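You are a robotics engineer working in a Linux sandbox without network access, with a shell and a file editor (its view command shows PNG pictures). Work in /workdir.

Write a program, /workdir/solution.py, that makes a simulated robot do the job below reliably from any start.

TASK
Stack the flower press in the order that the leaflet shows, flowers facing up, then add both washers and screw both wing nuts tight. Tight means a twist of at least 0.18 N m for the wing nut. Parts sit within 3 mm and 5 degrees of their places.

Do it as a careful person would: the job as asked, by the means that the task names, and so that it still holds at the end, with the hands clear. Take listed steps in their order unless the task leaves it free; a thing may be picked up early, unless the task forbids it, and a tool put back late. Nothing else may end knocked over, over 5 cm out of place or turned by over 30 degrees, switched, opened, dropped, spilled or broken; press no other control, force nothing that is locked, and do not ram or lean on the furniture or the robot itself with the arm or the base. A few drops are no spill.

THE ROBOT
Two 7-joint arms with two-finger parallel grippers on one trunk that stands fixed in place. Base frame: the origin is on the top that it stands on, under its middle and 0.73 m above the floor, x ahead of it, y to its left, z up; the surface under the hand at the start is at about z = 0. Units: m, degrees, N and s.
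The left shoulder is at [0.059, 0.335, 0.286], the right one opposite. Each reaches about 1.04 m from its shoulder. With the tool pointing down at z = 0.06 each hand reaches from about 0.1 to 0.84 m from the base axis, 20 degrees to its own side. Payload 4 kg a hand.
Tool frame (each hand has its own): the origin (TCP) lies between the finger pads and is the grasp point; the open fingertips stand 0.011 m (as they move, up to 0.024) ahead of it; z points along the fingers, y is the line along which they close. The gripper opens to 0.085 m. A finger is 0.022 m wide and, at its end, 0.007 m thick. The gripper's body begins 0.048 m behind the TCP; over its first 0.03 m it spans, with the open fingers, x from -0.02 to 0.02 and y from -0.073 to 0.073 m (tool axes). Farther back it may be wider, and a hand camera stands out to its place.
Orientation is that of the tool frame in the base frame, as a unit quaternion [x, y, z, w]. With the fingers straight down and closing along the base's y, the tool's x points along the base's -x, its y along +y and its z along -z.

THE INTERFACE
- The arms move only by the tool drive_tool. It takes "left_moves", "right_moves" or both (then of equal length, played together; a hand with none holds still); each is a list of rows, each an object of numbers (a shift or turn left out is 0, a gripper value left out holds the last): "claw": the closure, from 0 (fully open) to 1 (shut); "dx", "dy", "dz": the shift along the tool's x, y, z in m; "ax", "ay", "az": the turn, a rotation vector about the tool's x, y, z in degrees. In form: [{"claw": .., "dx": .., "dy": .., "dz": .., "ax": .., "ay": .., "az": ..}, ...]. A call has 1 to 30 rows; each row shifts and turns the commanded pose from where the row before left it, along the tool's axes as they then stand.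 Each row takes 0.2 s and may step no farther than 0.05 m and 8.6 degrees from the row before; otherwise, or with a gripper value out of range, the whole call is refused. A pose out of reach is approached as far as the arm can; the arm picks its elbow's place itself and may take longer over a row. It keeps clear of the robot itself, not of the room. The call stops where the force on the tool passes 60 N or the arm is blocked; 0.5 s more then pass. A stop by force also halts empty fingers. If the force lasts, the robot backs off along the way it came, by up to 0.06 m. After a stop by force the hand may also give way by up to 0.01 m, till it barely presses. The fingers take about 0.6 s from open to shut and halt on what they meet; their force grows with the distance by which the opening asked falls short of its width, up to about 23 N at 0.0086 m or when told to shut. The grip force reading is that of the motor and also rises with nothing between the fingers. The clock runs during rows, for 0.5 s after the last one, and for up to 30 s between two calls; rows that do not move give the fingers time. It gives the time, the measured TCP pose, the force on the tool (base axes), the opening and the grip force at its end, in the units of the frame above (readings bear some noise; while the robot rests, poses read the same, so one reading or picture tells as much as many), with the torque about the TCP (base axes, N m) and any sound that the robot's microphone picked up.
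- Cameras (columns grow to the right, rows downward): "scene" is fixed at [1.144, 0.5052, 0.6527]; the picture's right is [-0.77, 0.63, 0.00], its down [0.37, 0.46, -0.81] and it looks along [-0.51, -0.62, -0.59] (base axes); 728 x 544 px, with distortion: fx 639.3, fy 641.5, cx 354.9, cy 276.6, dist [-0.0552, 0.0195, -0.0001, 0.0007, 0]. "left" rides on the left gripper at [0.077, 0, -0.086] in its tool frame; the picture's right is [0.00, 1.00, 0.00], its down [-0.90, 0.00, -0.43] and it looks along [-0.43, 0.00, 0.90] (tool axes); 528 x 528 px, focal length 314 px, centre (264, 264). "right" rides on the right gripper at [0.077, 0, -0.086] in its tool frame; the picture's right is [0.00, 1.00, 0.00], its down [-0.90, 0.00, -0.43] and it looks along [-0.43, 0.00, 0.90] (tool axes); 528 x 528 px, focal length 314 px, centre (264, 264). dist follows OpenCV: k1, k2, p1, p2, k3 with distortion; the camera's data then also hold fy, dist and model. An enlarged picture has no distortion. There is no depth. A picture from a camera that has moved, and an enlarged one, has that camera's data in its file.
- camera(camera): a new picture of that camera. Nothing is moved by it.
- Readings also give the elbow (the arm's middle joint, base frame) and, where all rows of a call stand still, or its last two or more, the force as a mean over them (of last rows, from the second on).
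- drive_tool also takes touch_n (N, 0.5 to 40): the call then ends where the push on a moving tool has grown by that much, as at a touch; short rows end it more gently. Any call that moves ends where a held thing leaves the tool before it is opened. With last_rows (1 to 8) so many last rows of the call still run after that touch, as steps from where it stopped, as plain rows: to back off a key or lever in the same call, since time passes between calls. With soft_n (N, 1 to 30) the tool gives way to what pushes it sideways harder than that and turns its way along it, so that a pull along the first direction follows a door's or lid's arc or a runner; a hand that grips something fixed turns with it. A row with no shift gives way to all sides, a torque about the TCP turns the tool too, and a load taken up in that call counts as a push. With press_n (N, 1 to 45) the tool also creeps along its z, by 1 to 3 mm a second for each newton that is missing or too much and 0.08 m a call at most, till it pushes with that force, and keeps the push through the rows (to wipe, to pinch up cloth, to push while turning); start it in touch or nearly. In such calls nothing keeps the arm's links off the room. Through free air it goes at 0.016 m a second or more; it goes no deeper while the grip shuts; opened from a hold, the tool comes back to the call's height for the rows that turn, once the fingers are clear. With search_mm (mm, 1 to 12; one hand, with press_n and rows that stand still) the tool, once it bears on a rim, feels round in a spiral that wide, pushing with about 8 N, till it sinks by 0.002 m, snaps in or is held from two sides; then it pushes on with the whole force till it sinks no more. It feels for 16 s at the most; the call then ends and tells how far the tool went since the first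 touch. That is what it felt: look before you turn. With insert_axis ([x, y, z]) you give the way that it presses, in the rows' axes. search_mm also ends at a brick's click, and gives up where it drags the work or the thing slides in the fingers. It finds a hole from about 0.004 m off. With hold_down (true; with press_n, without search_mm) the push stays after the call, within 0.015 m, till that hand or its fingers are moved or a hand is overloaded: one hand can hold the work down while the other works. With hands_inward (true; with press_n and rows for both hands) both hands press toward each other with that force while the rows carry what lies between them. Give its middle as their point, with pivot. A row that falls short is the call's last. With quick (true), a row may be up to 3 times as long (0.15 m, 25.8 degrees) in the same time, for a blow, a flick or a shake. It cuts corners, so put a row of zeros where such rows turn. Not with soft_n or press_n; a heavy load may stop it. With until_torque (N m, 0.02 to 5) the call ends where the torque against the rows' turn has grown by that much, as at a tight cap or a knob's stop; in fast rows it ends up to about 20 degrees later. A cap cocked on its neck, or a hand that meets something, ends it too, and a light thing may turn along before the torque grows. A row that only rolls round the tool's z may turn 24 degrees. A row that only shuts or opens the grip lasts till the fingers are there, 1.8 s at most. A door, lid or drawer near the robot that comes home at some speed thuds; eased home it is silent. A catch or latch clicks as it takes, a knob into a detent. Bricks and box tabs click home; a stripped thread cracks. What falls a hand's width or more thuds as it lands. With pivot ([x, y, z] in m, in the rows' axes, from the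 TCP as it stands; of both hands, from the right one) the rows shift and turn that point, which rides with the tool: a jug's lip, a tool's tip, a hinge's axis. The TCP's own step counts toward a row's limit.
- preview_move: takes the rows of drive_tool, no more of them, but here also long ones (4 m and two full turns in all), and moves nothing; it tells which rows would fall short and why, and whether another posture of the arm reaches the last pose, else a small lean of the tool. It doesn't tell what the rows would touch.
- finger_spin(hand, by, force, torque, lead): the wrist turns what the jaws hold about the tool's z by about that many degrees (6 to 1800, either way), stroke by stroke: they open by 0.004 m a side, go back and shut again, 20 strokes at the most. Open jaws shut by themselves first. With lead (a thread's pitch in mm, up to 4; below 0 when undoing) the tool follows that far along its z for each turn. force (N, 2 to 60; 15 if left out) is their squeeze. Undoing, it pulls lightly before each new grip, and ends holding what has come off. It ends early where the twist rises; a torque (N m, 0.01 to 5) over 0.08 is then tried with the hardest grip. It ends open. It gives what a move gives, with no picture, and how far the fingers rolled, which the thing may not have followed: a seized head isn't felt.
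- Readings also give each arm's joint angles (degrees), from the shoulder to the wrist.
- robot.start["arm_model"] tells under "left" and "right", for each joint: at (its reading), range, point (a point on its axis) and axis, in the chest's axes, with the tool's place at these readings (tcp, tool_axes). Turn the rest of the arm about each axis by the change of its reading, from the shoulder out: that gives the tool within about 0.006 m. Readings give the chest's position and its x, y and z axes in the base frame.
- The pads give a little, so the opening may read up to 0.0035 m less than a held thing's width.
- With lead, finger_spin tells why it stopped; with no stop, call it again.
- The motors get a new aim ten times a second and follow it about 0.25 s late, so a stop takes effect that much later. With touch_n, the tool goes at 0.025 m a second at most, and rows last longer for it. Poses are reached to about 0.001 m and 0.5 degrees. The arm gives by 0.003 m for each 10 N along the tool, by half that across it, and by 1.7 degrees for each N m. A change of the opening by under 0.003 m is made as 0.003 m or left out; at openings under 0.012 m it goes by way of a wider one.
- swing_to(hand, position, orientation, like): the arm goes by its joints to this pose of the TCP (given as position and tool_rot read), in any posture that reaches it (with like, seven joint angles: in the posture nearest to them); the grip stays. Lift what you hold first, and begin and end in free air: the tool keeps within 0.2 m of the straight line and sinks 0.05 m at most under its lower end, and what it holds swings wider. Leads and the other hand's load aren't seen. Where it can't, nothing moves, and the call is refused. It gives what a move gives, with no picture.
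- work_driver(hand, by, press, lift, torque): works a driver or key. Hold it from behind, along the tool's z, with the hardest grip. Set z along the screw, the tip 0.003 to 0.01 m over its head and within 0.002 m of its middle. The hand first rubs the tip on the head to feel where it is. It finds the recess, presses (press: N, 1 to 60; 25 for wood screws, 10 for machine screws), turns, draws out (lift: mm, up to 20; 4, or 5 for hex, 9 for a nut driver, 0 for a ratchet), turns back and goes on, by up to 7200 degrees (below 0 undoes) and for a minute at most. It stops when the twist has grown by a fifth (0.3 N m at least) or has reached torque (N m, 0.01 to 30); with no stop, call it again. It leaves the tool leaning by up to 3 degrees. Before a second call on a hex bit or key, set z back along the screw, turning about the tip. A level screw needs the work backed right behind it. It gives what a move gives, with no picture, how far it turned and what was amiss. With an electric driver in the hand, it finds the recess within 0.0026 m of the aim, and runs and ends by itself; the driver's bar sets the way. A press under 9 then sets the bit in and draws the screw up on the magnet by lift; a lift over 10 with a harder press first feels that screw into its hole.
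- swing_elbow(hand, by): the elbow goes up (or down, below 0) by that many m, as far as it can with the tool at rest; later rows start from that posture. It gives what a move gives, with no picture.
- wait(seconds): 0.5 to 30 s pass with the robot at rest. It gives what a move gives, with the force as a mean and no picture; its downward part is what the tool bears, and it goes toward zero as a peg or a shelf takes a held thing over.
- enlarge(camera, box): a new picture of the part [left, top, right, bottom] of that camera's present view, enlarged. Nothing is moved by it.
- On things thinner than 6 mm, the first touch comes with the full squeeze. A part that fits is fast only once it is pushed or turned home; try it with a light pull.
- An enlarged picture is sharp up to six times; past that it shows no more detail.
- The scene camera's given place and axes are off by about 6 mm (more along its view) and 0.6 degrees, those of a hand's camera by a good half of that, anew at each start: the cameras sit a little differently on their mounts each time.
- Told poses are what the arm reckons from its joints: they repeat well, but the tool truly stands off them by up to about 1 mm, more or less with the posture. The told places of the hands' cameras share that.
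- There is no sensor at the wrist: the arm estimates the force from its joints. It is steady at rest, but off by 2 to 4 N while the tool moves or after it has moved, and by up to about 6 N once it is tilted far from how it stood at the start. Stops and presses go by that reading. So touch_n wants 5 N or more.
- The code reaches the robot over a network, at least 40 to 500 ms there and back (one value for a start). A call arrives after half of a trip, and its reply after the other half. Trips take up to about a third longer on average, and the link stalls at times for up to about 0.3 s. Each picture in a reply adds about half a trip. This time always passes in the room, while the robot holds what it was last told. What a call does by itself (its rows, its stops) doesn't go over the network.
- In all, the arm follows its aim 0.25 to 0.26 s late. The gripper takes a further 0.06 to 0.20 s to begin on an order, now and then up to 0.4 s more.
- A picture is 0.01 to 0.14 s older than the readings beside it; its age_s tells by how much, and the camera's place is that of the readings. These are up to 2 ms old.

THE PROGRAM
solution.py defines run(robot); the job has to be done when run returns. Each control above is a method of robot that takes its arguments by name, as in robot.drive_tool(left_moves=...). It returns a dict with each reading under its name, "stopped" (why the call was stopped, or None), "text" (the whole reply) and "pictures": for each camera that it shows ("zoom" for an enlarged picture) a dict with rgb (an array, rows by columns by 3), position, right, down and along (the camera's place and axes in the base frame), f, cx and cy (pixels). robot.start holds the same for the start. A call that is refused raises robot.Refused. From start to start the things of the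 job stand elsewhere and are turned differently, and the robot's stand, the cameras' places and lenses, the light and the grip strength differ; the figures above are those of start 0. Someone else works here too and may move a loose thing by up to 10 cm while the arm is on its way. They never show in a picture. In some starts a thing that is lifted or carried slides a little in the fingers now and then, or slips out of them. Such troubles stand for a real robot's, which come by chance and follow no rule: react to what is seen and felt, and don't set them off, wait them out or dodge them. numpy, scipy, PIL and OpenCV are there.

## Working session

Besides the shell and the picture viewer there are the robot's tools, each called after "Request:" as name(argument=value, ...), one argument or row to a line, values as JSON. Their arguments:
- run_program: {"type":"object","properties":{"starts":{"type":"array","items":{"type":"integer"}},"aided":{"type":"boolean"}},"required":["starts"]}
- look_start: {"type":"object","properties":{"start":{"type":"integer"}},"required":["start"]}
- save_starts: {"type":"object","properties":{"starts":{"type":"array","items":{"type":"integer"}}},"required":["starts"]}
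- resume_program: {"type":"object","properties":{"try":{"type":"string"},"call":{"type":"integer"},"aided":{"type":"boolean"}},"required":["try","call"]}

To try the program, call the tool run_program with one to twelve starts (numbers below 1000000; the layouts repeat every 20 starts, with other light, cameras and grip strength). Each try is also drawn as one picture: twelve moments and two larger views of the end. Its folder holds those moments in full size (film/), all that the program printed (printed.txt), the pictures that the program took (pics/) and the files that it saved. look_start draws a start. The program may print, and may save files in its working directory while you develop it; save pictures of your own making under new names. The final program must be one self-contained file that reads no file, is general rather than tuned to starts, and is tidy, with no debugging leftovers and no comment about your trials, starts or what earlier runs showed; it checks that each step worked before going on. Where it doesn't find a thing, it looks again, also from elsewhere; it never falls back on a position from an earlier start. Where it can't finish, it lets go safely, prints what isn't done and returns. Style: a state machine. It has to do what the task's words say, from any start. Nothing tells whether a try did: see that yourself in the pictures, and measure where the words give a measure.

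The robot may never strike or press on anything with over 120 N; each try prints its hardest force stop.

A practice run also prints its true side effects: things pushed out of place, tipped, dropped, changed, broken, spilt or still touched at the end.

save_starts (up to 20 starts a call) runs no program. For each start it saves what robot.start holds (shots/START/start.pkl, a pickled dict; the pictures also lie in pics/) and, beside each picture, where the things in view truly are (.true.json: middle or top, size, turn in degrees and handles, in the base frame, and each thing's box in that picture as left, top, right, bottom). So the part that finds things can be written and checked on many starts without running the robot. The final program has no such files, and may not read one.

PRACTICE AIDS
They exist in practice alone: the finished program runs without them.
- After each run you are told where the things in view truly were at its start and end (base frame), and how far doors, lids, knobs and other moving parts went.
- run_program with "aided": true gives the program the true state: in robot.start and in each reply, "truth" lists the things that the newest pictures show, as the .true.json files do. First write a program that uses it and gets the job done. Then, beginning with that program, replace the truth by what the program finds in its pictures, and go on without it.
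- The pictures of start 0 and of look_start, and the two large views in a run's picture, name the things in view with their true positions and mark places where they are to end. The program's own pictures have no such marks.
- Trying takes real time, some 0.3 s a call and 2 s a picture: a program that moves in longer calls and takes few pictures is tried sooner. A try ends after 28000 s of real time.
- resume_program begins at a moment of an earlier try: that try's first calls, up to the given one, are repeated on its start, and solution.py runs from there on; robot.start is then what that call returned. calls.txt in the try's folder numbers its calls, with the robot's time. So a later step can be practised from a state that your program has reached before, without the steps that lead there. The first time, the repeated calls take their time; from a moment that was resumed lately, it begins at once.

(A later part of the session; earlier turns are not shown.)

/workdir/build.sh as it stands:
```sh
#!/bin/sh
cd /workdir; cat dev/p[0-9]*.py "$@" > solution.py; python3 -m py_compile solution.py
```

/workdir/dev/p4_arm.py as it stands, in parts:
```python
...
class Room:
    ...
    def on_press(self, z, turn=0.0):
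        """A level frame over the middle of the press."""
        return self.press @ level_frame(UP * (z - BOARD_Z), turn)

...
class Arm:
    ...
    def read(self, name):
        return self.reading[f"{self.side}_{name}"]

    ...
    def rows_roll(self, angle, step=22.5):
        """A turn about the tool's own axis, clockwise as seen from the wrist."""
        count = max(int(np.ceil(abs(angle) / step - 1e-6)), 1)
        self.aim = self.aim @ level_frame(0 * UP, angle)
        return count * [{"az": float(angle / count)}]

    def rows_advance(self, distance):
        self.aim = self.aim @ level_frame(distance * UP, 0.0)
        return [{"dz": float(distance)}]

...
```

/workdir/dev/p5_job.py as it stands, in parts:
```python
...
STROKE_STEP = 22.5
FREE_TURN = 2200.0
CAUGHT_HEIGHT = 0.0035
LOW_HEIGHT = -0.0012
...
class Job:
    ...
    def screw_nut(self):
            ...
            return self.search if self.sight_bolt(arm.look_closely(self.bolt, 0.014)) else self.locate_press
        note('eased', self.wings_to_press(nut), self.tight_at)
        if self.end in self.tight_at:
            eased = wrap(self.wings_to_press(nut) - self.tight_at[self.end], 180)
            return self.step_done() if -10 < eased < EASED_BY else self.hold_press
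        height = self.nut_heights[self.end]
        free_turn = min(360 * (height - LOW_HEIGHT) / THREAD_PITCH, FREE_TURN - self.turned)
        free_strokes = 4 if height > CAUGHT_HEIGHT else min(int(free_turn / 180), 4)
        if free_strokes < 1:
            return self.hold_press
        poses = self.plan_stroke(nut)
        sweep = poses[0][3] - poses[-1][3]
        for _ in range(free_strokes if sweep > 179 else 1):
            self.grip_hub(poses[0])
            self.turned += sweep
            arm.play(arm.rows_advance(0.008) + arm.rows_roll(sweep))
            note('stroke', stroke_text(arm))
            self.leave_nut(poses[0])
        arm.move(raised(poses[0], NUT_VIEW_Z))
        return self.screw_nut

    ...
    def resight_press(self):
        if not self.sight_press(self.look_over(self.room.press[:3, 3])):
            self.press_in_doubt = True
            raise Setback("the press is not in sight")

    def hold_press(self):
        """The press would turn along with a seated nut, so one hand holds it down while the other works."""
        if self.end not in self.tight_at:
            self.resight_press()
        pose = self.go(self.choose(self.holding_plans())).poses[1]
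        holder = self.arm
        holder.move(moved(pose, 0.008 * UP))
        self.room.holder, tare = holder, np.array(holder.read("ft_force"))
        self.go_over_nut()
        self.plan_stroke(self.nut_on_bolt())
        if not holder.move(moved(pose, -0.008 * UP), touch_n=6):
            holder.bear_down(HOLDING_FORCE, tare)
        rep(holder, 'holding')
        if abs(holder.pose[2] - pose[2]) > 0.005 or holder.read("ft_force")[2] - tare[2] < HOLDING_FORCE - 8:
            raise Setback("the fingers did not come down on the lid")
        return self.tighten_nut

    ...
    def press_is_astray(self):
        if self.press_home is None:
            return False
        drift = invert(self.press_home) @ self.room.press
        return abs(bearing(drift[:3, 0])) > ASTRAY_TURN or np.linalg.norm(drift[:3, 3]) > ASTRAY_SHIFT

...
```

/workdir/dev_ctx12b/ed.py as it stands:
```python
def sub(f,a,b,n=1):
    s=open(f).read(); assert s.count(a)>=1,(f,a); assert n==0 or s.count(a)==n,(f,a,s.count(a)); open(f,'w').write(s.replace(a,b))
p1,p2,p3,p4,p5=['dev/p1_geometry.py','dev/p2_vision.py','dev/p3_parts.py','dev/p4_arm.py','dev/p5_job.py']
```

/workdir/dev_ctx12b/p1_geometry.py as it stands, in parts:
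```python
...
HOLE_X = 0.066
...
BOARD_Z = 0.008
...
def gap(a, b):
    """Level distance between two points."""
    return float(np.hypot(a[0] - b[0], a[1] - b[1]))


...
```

```bash
cd /workdir; cut -c1-125 runs/048*/printed.txt | grep -v "^     q " | sed -n '/> start_nut/,$p' | grep -v "stock nut" | grep -v "^     stop" | head -190
```

```text
> start_nut ('nut', 1) t 695.4 n 408 cpu 108
     plan left [ 0.331  0.095  0.127 10.     0.   ] 0.681
     bolt [-0.196 -0.802]
     in hand [-0.2  0.1  0.4] [-0.9 -0.3  0.2] 1.0
     nut on the bolt [ 0.119  0.055 -2.507]
     started l p [358.3 100.   96.9] [-169.6   -0.3] err [-0.1  1.1  2.9] F [-1.5, 1.8, 7.6] w 0.0135  
> screw_nut ('nut', 1) t 716.8 n 419 cpu 109
     nut on bolt [-0.172 -0.684  4.978] 10.954 0.543
     eased -123.883 {}
     plan left [ 0.358  0.098  0.122 10.954  0.   ] 0.7
     stroke [358.   98.2  88.5] az -169 F [-2.4, 0.9, 10.7] Tz 0.04 w 12.5  
     stroke [357.9  99.6  88.7] az -169 F [-3.5, 4.5, 12.2] Tz -0.10 w 12.5  
     stroke [358.5  99.5  88.6] az -169 F [-2.8, 3.4, 11.1] Tz -0.08 w 12.5  
     stroke [358.7  99.4  88.6] az -169 F [-2.6, 2.1, 11.2] Tz -0.02 w 12.5  
> screw_nut ('nut', 1) t 770.2 n 436 cpu 110
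     nut on bolt [ 0.25  -0.086  3.389] 33.734 1.066
     eased -101.103 {}
     plan left [ 0.358  0.098  0.122 33.734  0.   ] 0.59
     stroke [358.8  98.3  88.7] az -146 F [-1.6, 2.0, 11.0] Tz -0.09 w 12.5  
     stroke [359.4  97.7  88.7] az -146 F [-2.3, 2.0, 11.3] Tz -0.04 w 12.5  
     stroke [358.4  98.6  88.6] az -146 F [-2.7, 0.4, 10.4] Tz 0.08 w 12.5  
     stroke [358.7  99.6  89.5] az -146 F [-2.6, 5.2, 12.2] Tz -0.04 w 12.5  
> screw_nut ('nut', 1) t 822.0 n 453 cpu 112
     nut on bolt [0.751 0.142 1.723] 56.734 1.375
     eased -78.102 {}
     plan left [ 0.359  0.099  0.122 56.734  0.   ] 0.437
     stroke [359.1  98.5  89.4] az -123 F [-1.1, 2.7, 11.3] Tz 0.03 w 12.5  
     stroke [359.6  98.9  89.5] az -123 F [-2.1, 3.8, 15.3] Tz -0.03 w 12.5  
     stroke [359.2  99.   89.7] az -123 F [-1.7, 2.2, 16.3] Tz -0.13 w 12.5  
     stroke [359.5  98.9  89.2] az -123 F [-1.9, 3.0, 11.8] Tz -0.04 w 12.7  
> screw_nut ('nut', 1) t 873.5 n 470 cpu 114
     nut on bolt [ 0.658 -0.614 -0.182] 81.167 1.372
     eased -53.67 {}
> hold_press ('nut', 1) t 873.5 n 471 cpu 115
     plan left [ 0.406  0.051  0.258 46.     0.   ] 0.697
     press [0.391 0.041 0.068] 114.314
     plan left [  0.436   0.026   0.131  30.    -60.   ] -0.009
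     plan right [  0.364   0.101   0.122 180.      0.   ] 0.133
     nut on bolt [-3.754 -1.581  0.085] 81.03 1.18
     plan right [ 0.36   0.099  0.122 81.03   0.   ] -0.995
     bear [ 0.286  0.278 -7.499] [-2.9, -0.1, 15.8] [  0.437   0.027   0.085  29.917 -60.407]
     bear [ -0.05    0.677 -11.75 ] [-2.9, 1.3, 23.5] [  0.437   0.027   0.084  29.929 -60.72 ]
     bear [ -0.533   1.495 -12.89 ] [-3.2, -0.1, 25.4] [  0.437   0.027   0.084  29.834 -60.735]
     holding l p [437.3  26.9  84.3] [ 29.8 -60.7] err [ 0.5 -1.5 12.9] F [-3.2, -0.1, 25.4] w 0.0  
> tighten_nut ('nut', 1) t 916.0 n 485 cpu 121
     nut on bolt [-0.264 -0.259 -0.46 ] 81.481 0.628
     plan right [ 0.36   0.099  0.122 81.481  0.   ] -0.832
     [360.1  99.1  91.4] az 51 F [-1.1, -1.4, 0.0] Tz 0.03 w 13.5   holder [437.3  26.7  84.3] [-2.9, -0.9, 25.4]
     [360.1  99.1  91.3] az 21 F [-1.0, -1.8, 0.2] Tz 0.18 w 13.5   holder [437.3  26.7  84.3] [-2.9, -1.0, 25.3]
     [360.   99.2  91.2] az -9 F [-1.6, -1.8, -0.1] Tz 0.04 w 13.5   holder [437.3  26.6  84.3] [-2.8, -0.8, 25.3]
     [359.9  99.2  91.2] az -39 F [-1.2, -0.6, 0.5] Tz 0.06 w 13.5   holder [437.3  26.6  84.3] [-2.6, -1.1, 25.2]
     [359.9  99.2  91.3] az -54 F [0.1, -1.3, 1.4] Tz 0.16 w 13.2   holder [437.3  26.6  84.3] [-2.9, -1.0, 25.3]
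> tighten_nut ('nut', 1) t 931.1 n 494 cpu 122
     nut on bolt [-0.167 -0.709 -1.03 ] 140.441 1.811
     plan right [  0.36    0.098   0.122 140.441   0.   ] -0.07
     [359.7  98.7  91.5] az 110 F [-0.6, -2.3, -0.5] Tz 0.01 w 12.7   holder [437.3  26.1  84.2] [-2.6, -1.5, 24.6]
     [359.7  98.7  91.5] az 105 F [-0.5, -0.1, -0.1] Tz 0.36 w 12.7   holder [437.3  26.1  84.2] [-2.7, -1.4, 24.6]
     [359.9  98.6  91.4] az 100 F [-0.5, -0.2, 0.0] Tz 0.85 w 14.5   holder [437.3  26.   84.2] [-2.6, -1.5, 24.5]
     [359.4  99.7  91.4] az 94 F [-0.3, 0.3, 1.3] Tz 0.94 w 17.5   holder [437.3  26.   84.2] [-2.3, -1.6, 24.5]
> check_nut ('nut', 1) t 946.9 n 505 cpu 124
     nut on bolt [-0.152 -0.145 -0.382] 127.879 1.665
     plan left [ 0.387  0.038  0.258 46.     0.   ] 0.696
     press [0.39  0.04  0.066] 115.365
     STEP DONE 13 job511.pkl
> straighten_press ('nut', -1) t 959.5 n 511 cpu 127
     plan left [  0.39    0.04    0.137 295.365   0.   ] 0.672
     on the lid l p [389.4  39.4  75.8] [-64.5  -0.2] err [-0.4 -0.4 -0.8] F [0.4, -1.8, -0.4] w 0.0548  
     straightened l p [405.2  52.4  75.7] [-44.9  -0. ] err [ 0.3  0.  -0.9] F [1.6, -2.7, -0.1] w 0.0548  
     plan left [   0.405    0.052    0.258 -134.       0.   ] 0.678
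     press [0.404 0.053 0.063] 135.254
> take_nut ('nut', -1) t 976.8 n 520 cpu 129
     plan left [  0.392  -0.026   0.116 222.      0.   ] 0.08
     nut [ 0.374 -0.033  0.013] 171.898 92.278 0.304 0.925
     plan left [  0.374  -0.033   0.116 261.898   0.   ] 0.111
> shift_nut ('nut', -1) t 1004.7 n 531 cpu 133
     grasp l p [373.7 -34.   37.1] [-98.5  -0.3] err [-0.2 -0.7  5.6] F [-1.6, 1.6, 9.1] w 0.0215  
> put_down ('nut', -1) t 1008.5 n 533 cpu 133
     plan left [  0.404  -0.074   0.116 -98.513  -0.284] 0.448
     put down l p [404.  -74.8  39.6] [-98.8  -0.2] err [0. 0. 0.] F [-0.2, -0.3, 0.7] w 0.0127 stopped in row 1 (left hand):
> take_nut ('nut', -1) t 1015.9 n 538 cpu 133
     plan left [  0.403  -0.078   0.116 262.624   0.   ] 1.7
> take_nut ('nut', -1) t 1017.5 n 540 cpu 134
     plan left [  0.404  -0.104   0.116 -56.      0.   ] 1.342
     nut [ 0.407 -0.105  0.012] 20.963 119.453 -0.014 0.882
     plan left [  0.405  -0.1     0.116 -69.486   0.   ] 1.364
> stand_nut ('nut', -1) t 1032.7 n 547 cpu 140
     wedged l p [405.3 -99.5  36.5] [-69.6  -0.1] err [ 0.2  0.6 -0.2] F [-0.4, -1.3, -1.3] w 0.0335  
> take_nut ('nut', -1) t 1040.5 n 553 cpu 140
     plan left [  0.405  -0.1     0.116 -69.486   0.   ] 1.368
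     nut [ 0.408 -0.107  0.012] 20.715 119.702 0.042 0.882
     plan left [  0.405  -0.102   0.116 -67.899   0.   ] 1.368
> stand_nut ('nut', -1) t 1053.1 n 560 cpu 145
     wedged l p [ 405.7 -100.8   37. ] [-68.1   0.2] err [-0.1  1.1  0.1] F [0.1, -1.1, -0.8] w 0.0335  
> take_nut ('nut', -1) t 1061.3 n 566 cpu 145
     plan left [  0.405  -0.102   0.116 -67.899   0.   ] 1.368
     nut [ 0.408 -0.108  0.012] 20.608 119.228 -0.004 0.9
     plan left [  0.406  -0.103   0.116 -69.519   0.   ] 1.377
> stand_nut ('nut', -1) t 1074.8 n 574 cpu 149
     wedged l p [ 406.  -103.    36.3] [-69.4   0.3] err [-0.1  0.1 -0.2] F [-0.5, -1.1, -1.7] w 0.0335  
> take_nut ('nut', -1) t 1082.7 n 580 cpu 149
     plan left [  0.406  -0.103   0.116 -69.519   0.   ] 1.377
     nut [ 0.408 -0.109  0.012] 20.676 118.498 -0.019 0.936
     plan left [  0.406  -0.104   0.116 -69.919   0.   ] 1.375
> stand_nut ('nut', -1) t 1095.8 n 588 cpu 154
     wedged l p [ 405.6 -103.8   37. ] [-69.9   0.2] err [-0.3  0.5  0. ] F [-0.1, -1.2, -1.1] w 0.0335  
> take_nut ('nut', -1) t 1103.4 n 594 cpu 154
     plan left [  0.406  -0.104   0.116 -69.919   0.   ] 1.375
     nut [ 0.408 -0.105  0.012] 18.044 88.316 -0.337 0.931
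     plan left [  0.407  -0.1     0.116 -71.353   0.   ] 1.411
> stand_nut ('nut', -1) t 1117.7 n 603 cpu 158
     wedged l p [ 407.5 -100.7   37.8] [-70.9   0.3] err [ 0.6 -0.4  0.8] F [0.8, -0.1, 0.4] w 0.0127  
> take_nut ('nut', -1) t 1131.8 n 609 cpu 158
     plan left [  0.407  -0.1     0.116 -71.353   0.   ] 1.411
     nut [ 0.403 -0.09   0.017] 128.758 1.336 -0.02 0.948
     plan left [  0.403  -0.09    0.116 308.758   0.   ] 1.194
> lift_nut ('nut', -1) t 1144.8 n 618 cpu 162
     grasp l p [402.6 -90.6  35.5] [-51.3   0.1] err [-0.4 -0.1  0.4] F [0.6, -1.1, 0.7] w 0.0135  
> start_nut ('nut', -1) t 1148.7 n 620 cpu 162
     plan left [ 0.425 -0.004  0.127 20.     0.   ] 0.682
     bolt [ 1.705 -0.896]
     in hand [0.2 1.4 0.1] [ 0.  -0.6  0.8] 0.93
     nut on the bolt [ 0.217  0.228 -2.838]
     started l p [454.1   5.7  97.9] [-160.    -0.2] err [0.7 0.3 3.3] F [1.1, 0.9, 5.6] w 0.0135  
> screw_nut ('nut', -1) t 1168.2 n 629 cpu 162
     nut on bolt [ 0.951 -1.123  5.758] 21.701 0.889
     eased -113.553 {1: 12.514039319068004}
     plan left [ 0.454  0.004  0.122 21.701  0.   ] 0.699
     stroke [452.5   4.2  89.6] az -158 F [-3.2, 1.7, 11.2] Tz -0.08 w 12.5  
     stroke [454.2   4.9  89.7] az -158 F [-3.0, 1.6, 11.1] Tz -0.11 w 12.5  
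     stroke [455.2   4.7  89.7] az -158 F [-0.8, 1.3, 9.5] Tz 0.04 w 12.5  
     stroke [456.5   5.   89.6] az -158 F [1.4, 0.7, 8.7] Tz 0.18 w 12.5  
> screw_nut ('nut', -1) t 1221.4 n 646 cpu 164
     nut on bolt [ 2.427 -0.855  3.437] 44.724 1.155
     eased -90.529 {1: 12.514039319068004}
     plan left [ 0.456  0.004  0.122 44.724  0.   ] 0.561
     stroke [458.    0.6  89.5] az -135 F [2.6, -1.9, 10.0] Tz -0.08 w 12.7  
     stroke [453.4   0.4  90. ] az -135 F [-5.7, -1.1, 10.3] Tz -0.03 w 12.7  
     stroke [453.3   1.4  89.8] az -135 F [-4.6, -2.3, 10.6] Tz -0.11 w 12.7  
     stroke [454.2   2.1  89.8] az -135 F [-5.7, 1.6, 10.6] Tz -0.10 w 12.7  
> screw_nut ('nut', -1) t 1278.4 n 663 cpu 166
     nut on bolt [-1.269 -1.854  1.703] 65.815 1.412
     eased -69.439 {1: 12.514039319068004}
     plan left [ 0.455  0.002  0.122 65.815  0.   ] 0.419
     stroke [455.6   1.9  89.7] az -114 F [-1.3, 3.9, 10.7] Tz -0.13 w 12.5  
     stroke [455.    0.8  90.2] az -114 F [-0.9, -1.2, 10.7] Tz -0.07 w 12.5  
     stroke [454.4   0.4  89.8] az -114 F [-3.6, -0.4, 10.0] Tz -0.13 w 12.5  
     stroke [454.5   0.3  89.8] az -113 F [-4.8, -0.2, 9.9] Tz 0.59 w 14.5  
> screw_nut ('nut', -1) t 1334.6 n 680 cpu 167
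     nut on bolt [-1.401 -1.738 -0.243] 94.284 2.085
     eased -40.969 {1: 12.514039319068004}
> hold_press ('nut', -1) t 1334.6 n 681 cpu 168
     plan left [ 0.407  0.046  0.258 46.     0.   ] 0.695
     press [0.436 0.066 0.063] 104.809
     plan left [  0.451   0.121   0.131  60.    -60.   ] 0.697
     plan right [  0.453   0.003   0.122 160.      0.   ] 0.598
     nut on bolt [ 1.593 -0.587  0.145] 94.792 1.905
     plan right [ 0.454  0.002  0.122 94.792  0.   ] 0.276
     bear [-0.045 -0.156 -7.512] [-1.8, 1.0, 16.7] [  0.452   0.121   0.084  59.855 -60.541]
     bear [ -0.17    0.275 -11.08 ] [-3.1, 1.7, 23.5] [  0.452   0.121   0.084  59.84  -60.756]
     bear [ -0.337   0.989 -11.81 ] [-1.6, -0.5, 25.4] [  0.452   0.121   0.084  59.827 -60.969]
     holding l p [451.9 121.4  84.1] [ 59.8 -61. ] err [ 0.3 -1.  11.8] F [-1.6, -0.5, 25.4] w 0.0  
> tighten_nut ('nut', -1) t 1373.7 n 694 cpu 173
     nut on bolt [-0.295 -0.518 -0.375] 94.616 0.471
     plan right [ 0.454  0.002  0.122 94.616  0.   ] 0.291
     [453.4   1.5  91.3] az 65 F [-1.2, -1.4, 0.9] Tz 0.01 w 13.5   holder [451.8 121.2  84. ] [-1.6, -0.5, 26.0]
     [453.4   1.4  91.3] az 34 F [-2.2, -2.0, -0.7] Tz -0.12 w 13.5   holder [451.8 121.2  84. ] [-1.8, -0.8, 25.8]
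     [453.4   1.3  91.2] az 5 F [-1.0, -1.1, 0.8] Tz -0.14 w 13.5   holder [451.8 121.2  84. ] [-1.7, -0.5, 26.1]
     [453.4   1.3  91.2] az -26 F [-1.1, -0.9, 0.7] Tz -0.01 w 13.5   holder [451.7 121.1  84. ] [-1.7, -0.6, 26.0]
     [453.2   1.4  91.3] az -55 F [-2.0, -1.8, 0.1] Tz 0.13 w 12.5   holder [451.7 121.1  84. ] [-1.8, -0.6, 26.1]
     [453.    1.5  91.3] az -60 F [-2.7, -2.4, 2.1] Tz 0.77 w 14.0   holder [451.8 121.1  84. ] [-1.6, -0.6, 26.1]
     [453.4   1.   91.3] az -66 F [-3.1, -4.4, 1.8] Tz 0.91 w 16.8   holder [451.8 121.1  84. ] [-1.5, -0.9, 25.8]
> check_nut ('nut', -1) t 1391.9 n 708 cpu 174
     nut on bolt [-1.093 -0.016  0.007] 146.66 1.484
     plan left [ 0.436  0.065  0.258 46.     0.   ] 0.697
     press [0.437 0.066 0.065] 103.887
     STEP DONE 14 job715.pkl
> straighten_press ('nut', 1) t 1409.6 n 715 cpu 177
     plan left [  0.437   0.066   0.137 283.887   0.   ] 0.669
     on the lid l p [435.8  66.2  76.3] [-76.   -0.1] err [-1.   0.2 -0.3] F [0.2, -1.0, 0.3] w 0.0548  
     straightened l p [404.8  52.3  76.4] [-45.4  -0.2] err [-0.1 -0.  -0.2] F [2.2, -1.0, -1.5] w 0.0548  
     plan left [   0.405    0.052    0.258 -134.       0.   ] 0.678
     press [0.405 0.052 0.063] 134.746
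> revisit_press ('nut', 1) t 1427.5 n 724 cpu 178
     plan left [ 0.358  0.099  0.122 20.     0.   ] 0.649
> screw_nut ('nut', 1) t 1440.5 n 727 cpu 178
     nut on bolt [ 0.508 -1.498 -0.521] 148.207 1.928
     eased 13.461 {1: 12.514039319068004, -1: 42.77306342645049}
     STEP DONE 15 job728.pkl
> revisit_press ('nut', -1) t 1440.5 n 728 cpu 179
     plan left [ 0.452  0.004  0.122 20.     0.   ] 0.7
```

View /workdir/runs/048_start1016/film.png

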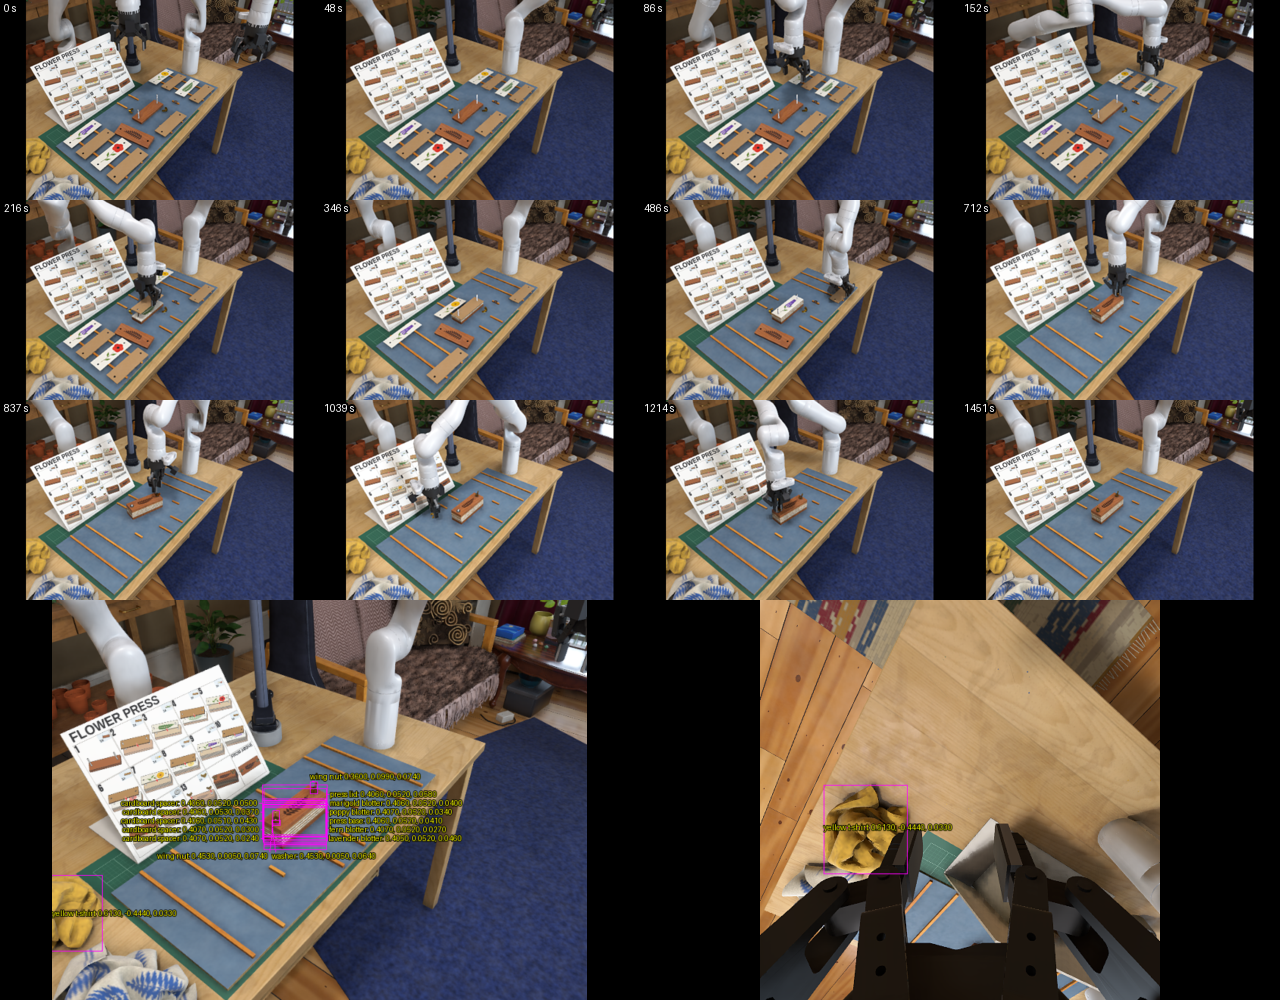

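```bash
cd /workdir; python3 - <<'EOF'
import glob,re
for f in sorted(glob.glob('runs/*/printed.txt')):
    L=open(f).read().split('\n'); last=None; out=[]
    for i,l in enumerate(L):
        m=re.match(r'\s+nut \[(.*?)\] (\S+) (\S+) (\S+) (\S+)',l)
        if m and float(m[5])>0.6:
            cur=(round(float(m[3])),round(float(m[4]),2))
            if out and out[-1][-1] is None: out[-1][-1]=cur
            last=cur
        m=re.match(r'\s+wedged .* w (\S+)',l)
        if m: out.append([last,m[1],None])
    if out:
        print(f)
        for o in out: print('   ',o)
EOF
sed -n 1,60p dev/e5.py | cut -c1-200; grep -n "NUT_LYING" dev/p3_parts.py; awk '{s[$2]+=$6} END{for(k in s) print k,s[k]}' runs/048*/times.txt; awk '{t+=$6; if($1%50==0||$1==380||$1==419||$1==471||$1==511||$1==629||$1==681||$1==715) print $1,t/60}' runs/048*/times.txt | paste - - - - -
```

```text
runs/022_start1/printed.txt
    [(88, -0.37), '0.0028', (1, 0.01)]
    [(88, -0.35), '0.0129', (1, 0.01)]
runs/026_start2/printed.txt
    [(90, 0.31), '0.0129', (1, 0.01)]
    [(91, 0.31), '0.0129', (1, -0.01)]
runs/027_start2/printed.txt
    [(90, 0.3), '0.0129', (1, -0.01)]
runs/028_start106/printed.txt
    [(87, -0.35), '0.0128', (1, 0.01)]
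    [(87, -0.34), '0.0128', (2, -0.02)]
runs/029_start118/printed.txt
    [(91, 0.28), '0.0129', (1, 0.02)]
    [(121, 0.01), '0.0337', (91, 0.28)]
    [(91, 0.28), '0.0129', (2, 0.02)]
runs/036_start123/printed.txt
    [(91, 0.3), '0.0155', (2, -0.01)]
    [(120, 0.0), '0.0335', (91, -0.3)]
    [(91, -0.3), '0.0127', (1, -0.02)]
runs/036_start127/printed.txt
    [(91, 0.29), '0.0129', (2, -0.02)]
    [(120, 0.0), '0.0336', (90, 0.29)]
    [(90, 0.29), '0.0129', (1, -0.01)]
runs/036_start137/printed.txt
    [(89, 0.32), '0.0131', (1, 0.01)]
    [(91, 0.3), '0.0221', (91, 0.3)]
    [(91, 0.3), '0.0218', (121, -0.01)]
    [(121, -0.01), '0.0336', (91, -0.29)]
    [(91, -0.29), '0.0029', (1, 0.01)]
runs/045_start135/printed.txt
    [(132, 0.22), '0.0129', (1, 0.01)]
    [(88, 0.35), '0.0129', (88, 0.34)]
    [(88, 0.34), '0.0129', (1, -0.01)]
runs/048_start1016/printed.txt
    [(91, -0.29), '0.0127', (1, 0.01)]
    [(119, -0.01), '0.0335', (120, 0.04)]
    [(120, 0.04), '0.0335', (119, -0.0)]
    [(119, -0.0), '0.0335', (118, -0.02)]
    [(118, -0.02), '0.0335', (88, -0.34)]
    [(88, -0.34), '0.0127', (1, -0.02)]
def truth(robot):
    for t in robot.last.get('truth',[]):
        if ('nut' in t['name'] and t['centre'][2]>0.04) or 'base' in t['name']: print('    ',{k:v for k,v in t.items() if k not in('box','size')})
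def stand(job,nut):
    def lying_grip(nut,turn):
        return pose_with((0.008*(1 if turn==0 else -1),0,fingertip_reach(0.034)),at_height(apply(nut,WING_TIP*UP),BOARD_Z+0.0012),bearing(nut[:3,2])+turn)
    options=[(turn/1000,NUT_OPENING,arm,[lying_grip(nut,turn),raised(lying_grip(nut,turn),CARRY_Z)],turn) for arm in job.arms for turn in (0,180)]
    arm,(grip,hover),turn=job.choose(options)
    job.call_on(arm)
    arm.open_to(NUT_OPENING); arm.travel(hover)
    nut=job.sight_nut(arm,arm.look(),nut[:3,3])
    grip=lying_grip(nut,turn)
    arm.move(moved(grip,0.016*UP)); arm.move(grip,touch_n=5); rep(arm,'down')
    arm._play([{'claw':1-w/0.085} for w in (0.034,0.030,0.026,0.022,0.018)]); rep(arm,'18'); arm.move(moved(grip,0.005*UP)); arm.open_to(0); rep(arm,'shut')
    arm.open_to(0.017); arm.open_to(NUT_OPENING); rep(arm,'open')
    arm.move(hover)
    return arm,job.sight_nut(arm,arm.look(),nut[:3,3])
def lift(job,arm,nut):
    az=arm.pose[3]
    grip=pose_with((0,0,fingertip_reach(0.013)),at_height(nut[:3,3],BOARD_Z+0.003),az+wrap(bearing(nut[:3,0])-az,180))
    arm.open_to(0.028)
    arm.close_in(grip,(0.024,0.0)); arm.open_to(0); rep(arm,'gripped')
    job.load=Load('nut',arm,invert(arm.frame)@nut,nut)
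    arm.move(moved(grip, 0.01 * UP), stride=0.005)
def run(robot):
    robot=Counted(robot); job=restore(robot,'emb.pkl')
    arm,nut=stand(job,job.nuts.pop(0))
    for k in range(3):
        while tilt_of(nut)>20: arm,nut=stand(job,nut)
        lift(job,arm,nut)
        try: job.start_nut(); break
        except Setback as e:
            rep(arm,'LOST'); print(arm.reading['stopped'], arm.reading.get('sound'), arm.reading['text'][-400:])
            arm.open_to(NUT_OPENING); arm.move(raised(arm.pose,0.16)); v=arm.look(); 
            T=[t for t in robot.last['truth'] if 'nut' in t['name']]; print(T)
            nut=job.sight_nut(arm,v,min(T,key=lambda t:gap(t['centre'],arm.pose))['centre'])
    view=job.view; del job.view
    print('CALL',robot.n); dump(job,'job%d.pkl'%robot.n)
    def zoom(): arm.look_closely(view, apply(view.tool @ job.load.frame, 0.004 * UP), 0.022); truth(robot)
    zoom()
    arm.move(moved(job.aim,-0.008*UP),touch_n=5); rep(arm,'touch'); zoom()
    arm._play([{}]*4,press_n=6); rep(arm,'press'); zoom()
    for k in range(3):
        arm.aim=arm.frame
        arm.roll(180,step=15,press_n=6); rep(arm,'rolled'); zoom()
        arm.aim=arm.frame
        arm.open_to(NUT_OPENING); rep(arm,'open'); zoom()
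        arm.roll(-180); arm.open_to(0); rep(arm,'shut')
    print('CALL',robot.n); dump(job,'job%d.pkl'%robot.n)
407:NUT_LYING = rigid([[0, 0, 1], [1, 0, 0], [0, 1, 0]], (-HUB_HEIGHT, 0, HUB_RADIUS))
408:NUT_ON_WINGS = translated(nudge([0, 0, 0, 0, np.radians(29), 0]) @ NUT_LYING, 0.0013 * UP)
409:NUT_RESTS = (NUT_STANDING, NUT_LYING, NUT_ON_WINGS)
camera 72.7
drive_tool 2769.2
swing_to 72.4
enlarge 120.2
50 1.66333	100 3.435	150 5.30667	200 7.53	250 9.44
300 11.1967	350 12.8617	380 13.8383	400 15.75	419 17.265
450 23.8717	471 26.48	500 31.4617	511 32.4383	550 34.2333
600 35.6183	629 37.4867	650 40.185	681 45.3183	700 47.9567
715 49.6717				
```

```bash
cd /workdir; python3 - <<'EOF'
exec(open('dev/ed.py').read())
sub(p5,"FREE_TURN = 2200.0","FREE_TURN = 2000.0")
sub(p5,"arm.rows_advance(0.008) + arm.rows_roll(sweep)","arm.rows_advance(0.008 if height > CAUGHT_HEIGHT else 0.004) + arm.rows_roll(sweep)")
sub(p5,'''        if free_strokes < 1:
            return self.hold_press
''','''        if free_strokes < 1:
            return self.check_press
''')
sub(p5,'''    def hold_press(self):
        """The press would turn along with a seated nut, so one hand holds it down while the other works."""
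        if self.end not in self.tight_at:
            self.resight_press()
''','''    def check_press(self):
        """See where the strokes have left the press, which may have swung round the bolt."""
        bolt = self.bolt
        self.resight_press()
        if gap(bolt, self.bolt) > HOLE_X:
            self.room.press = self.room.on_press(BOARD_Z, 180.0)
        return self.straighten_press if self.press_is_astray() and self.setbacks < 2 else self.hold_press

    def hold_press(self):
        """The press would turn along with a seated nut, so one hand holds it down while the other works."""
''')
sub(p5,"CAUGHT_HEIGHT = 0.0035","CAUGHT_HEIGHT = 0.0038")
EOF
./build.sh dev/dbg.py dev/cheap.py
cat > sm.sh <<'EOF'
#!/bin/sh
# short summary of a run
for d in runs/$1*/; do echo $d; grep -E "Setback|SOUND|CHEAP|Not done|stacked|Traceback|Error|> put_down|> shift|> drag|> straighten|SHORT" $d/printed.txt | cut -c1-150; tail -1 $d/times.txt; awk '{t+=$6} END{print t/60 " min"}' $d/times.txt; done
EOF
chmod +x sm.sh
```

```text
(no output)
```

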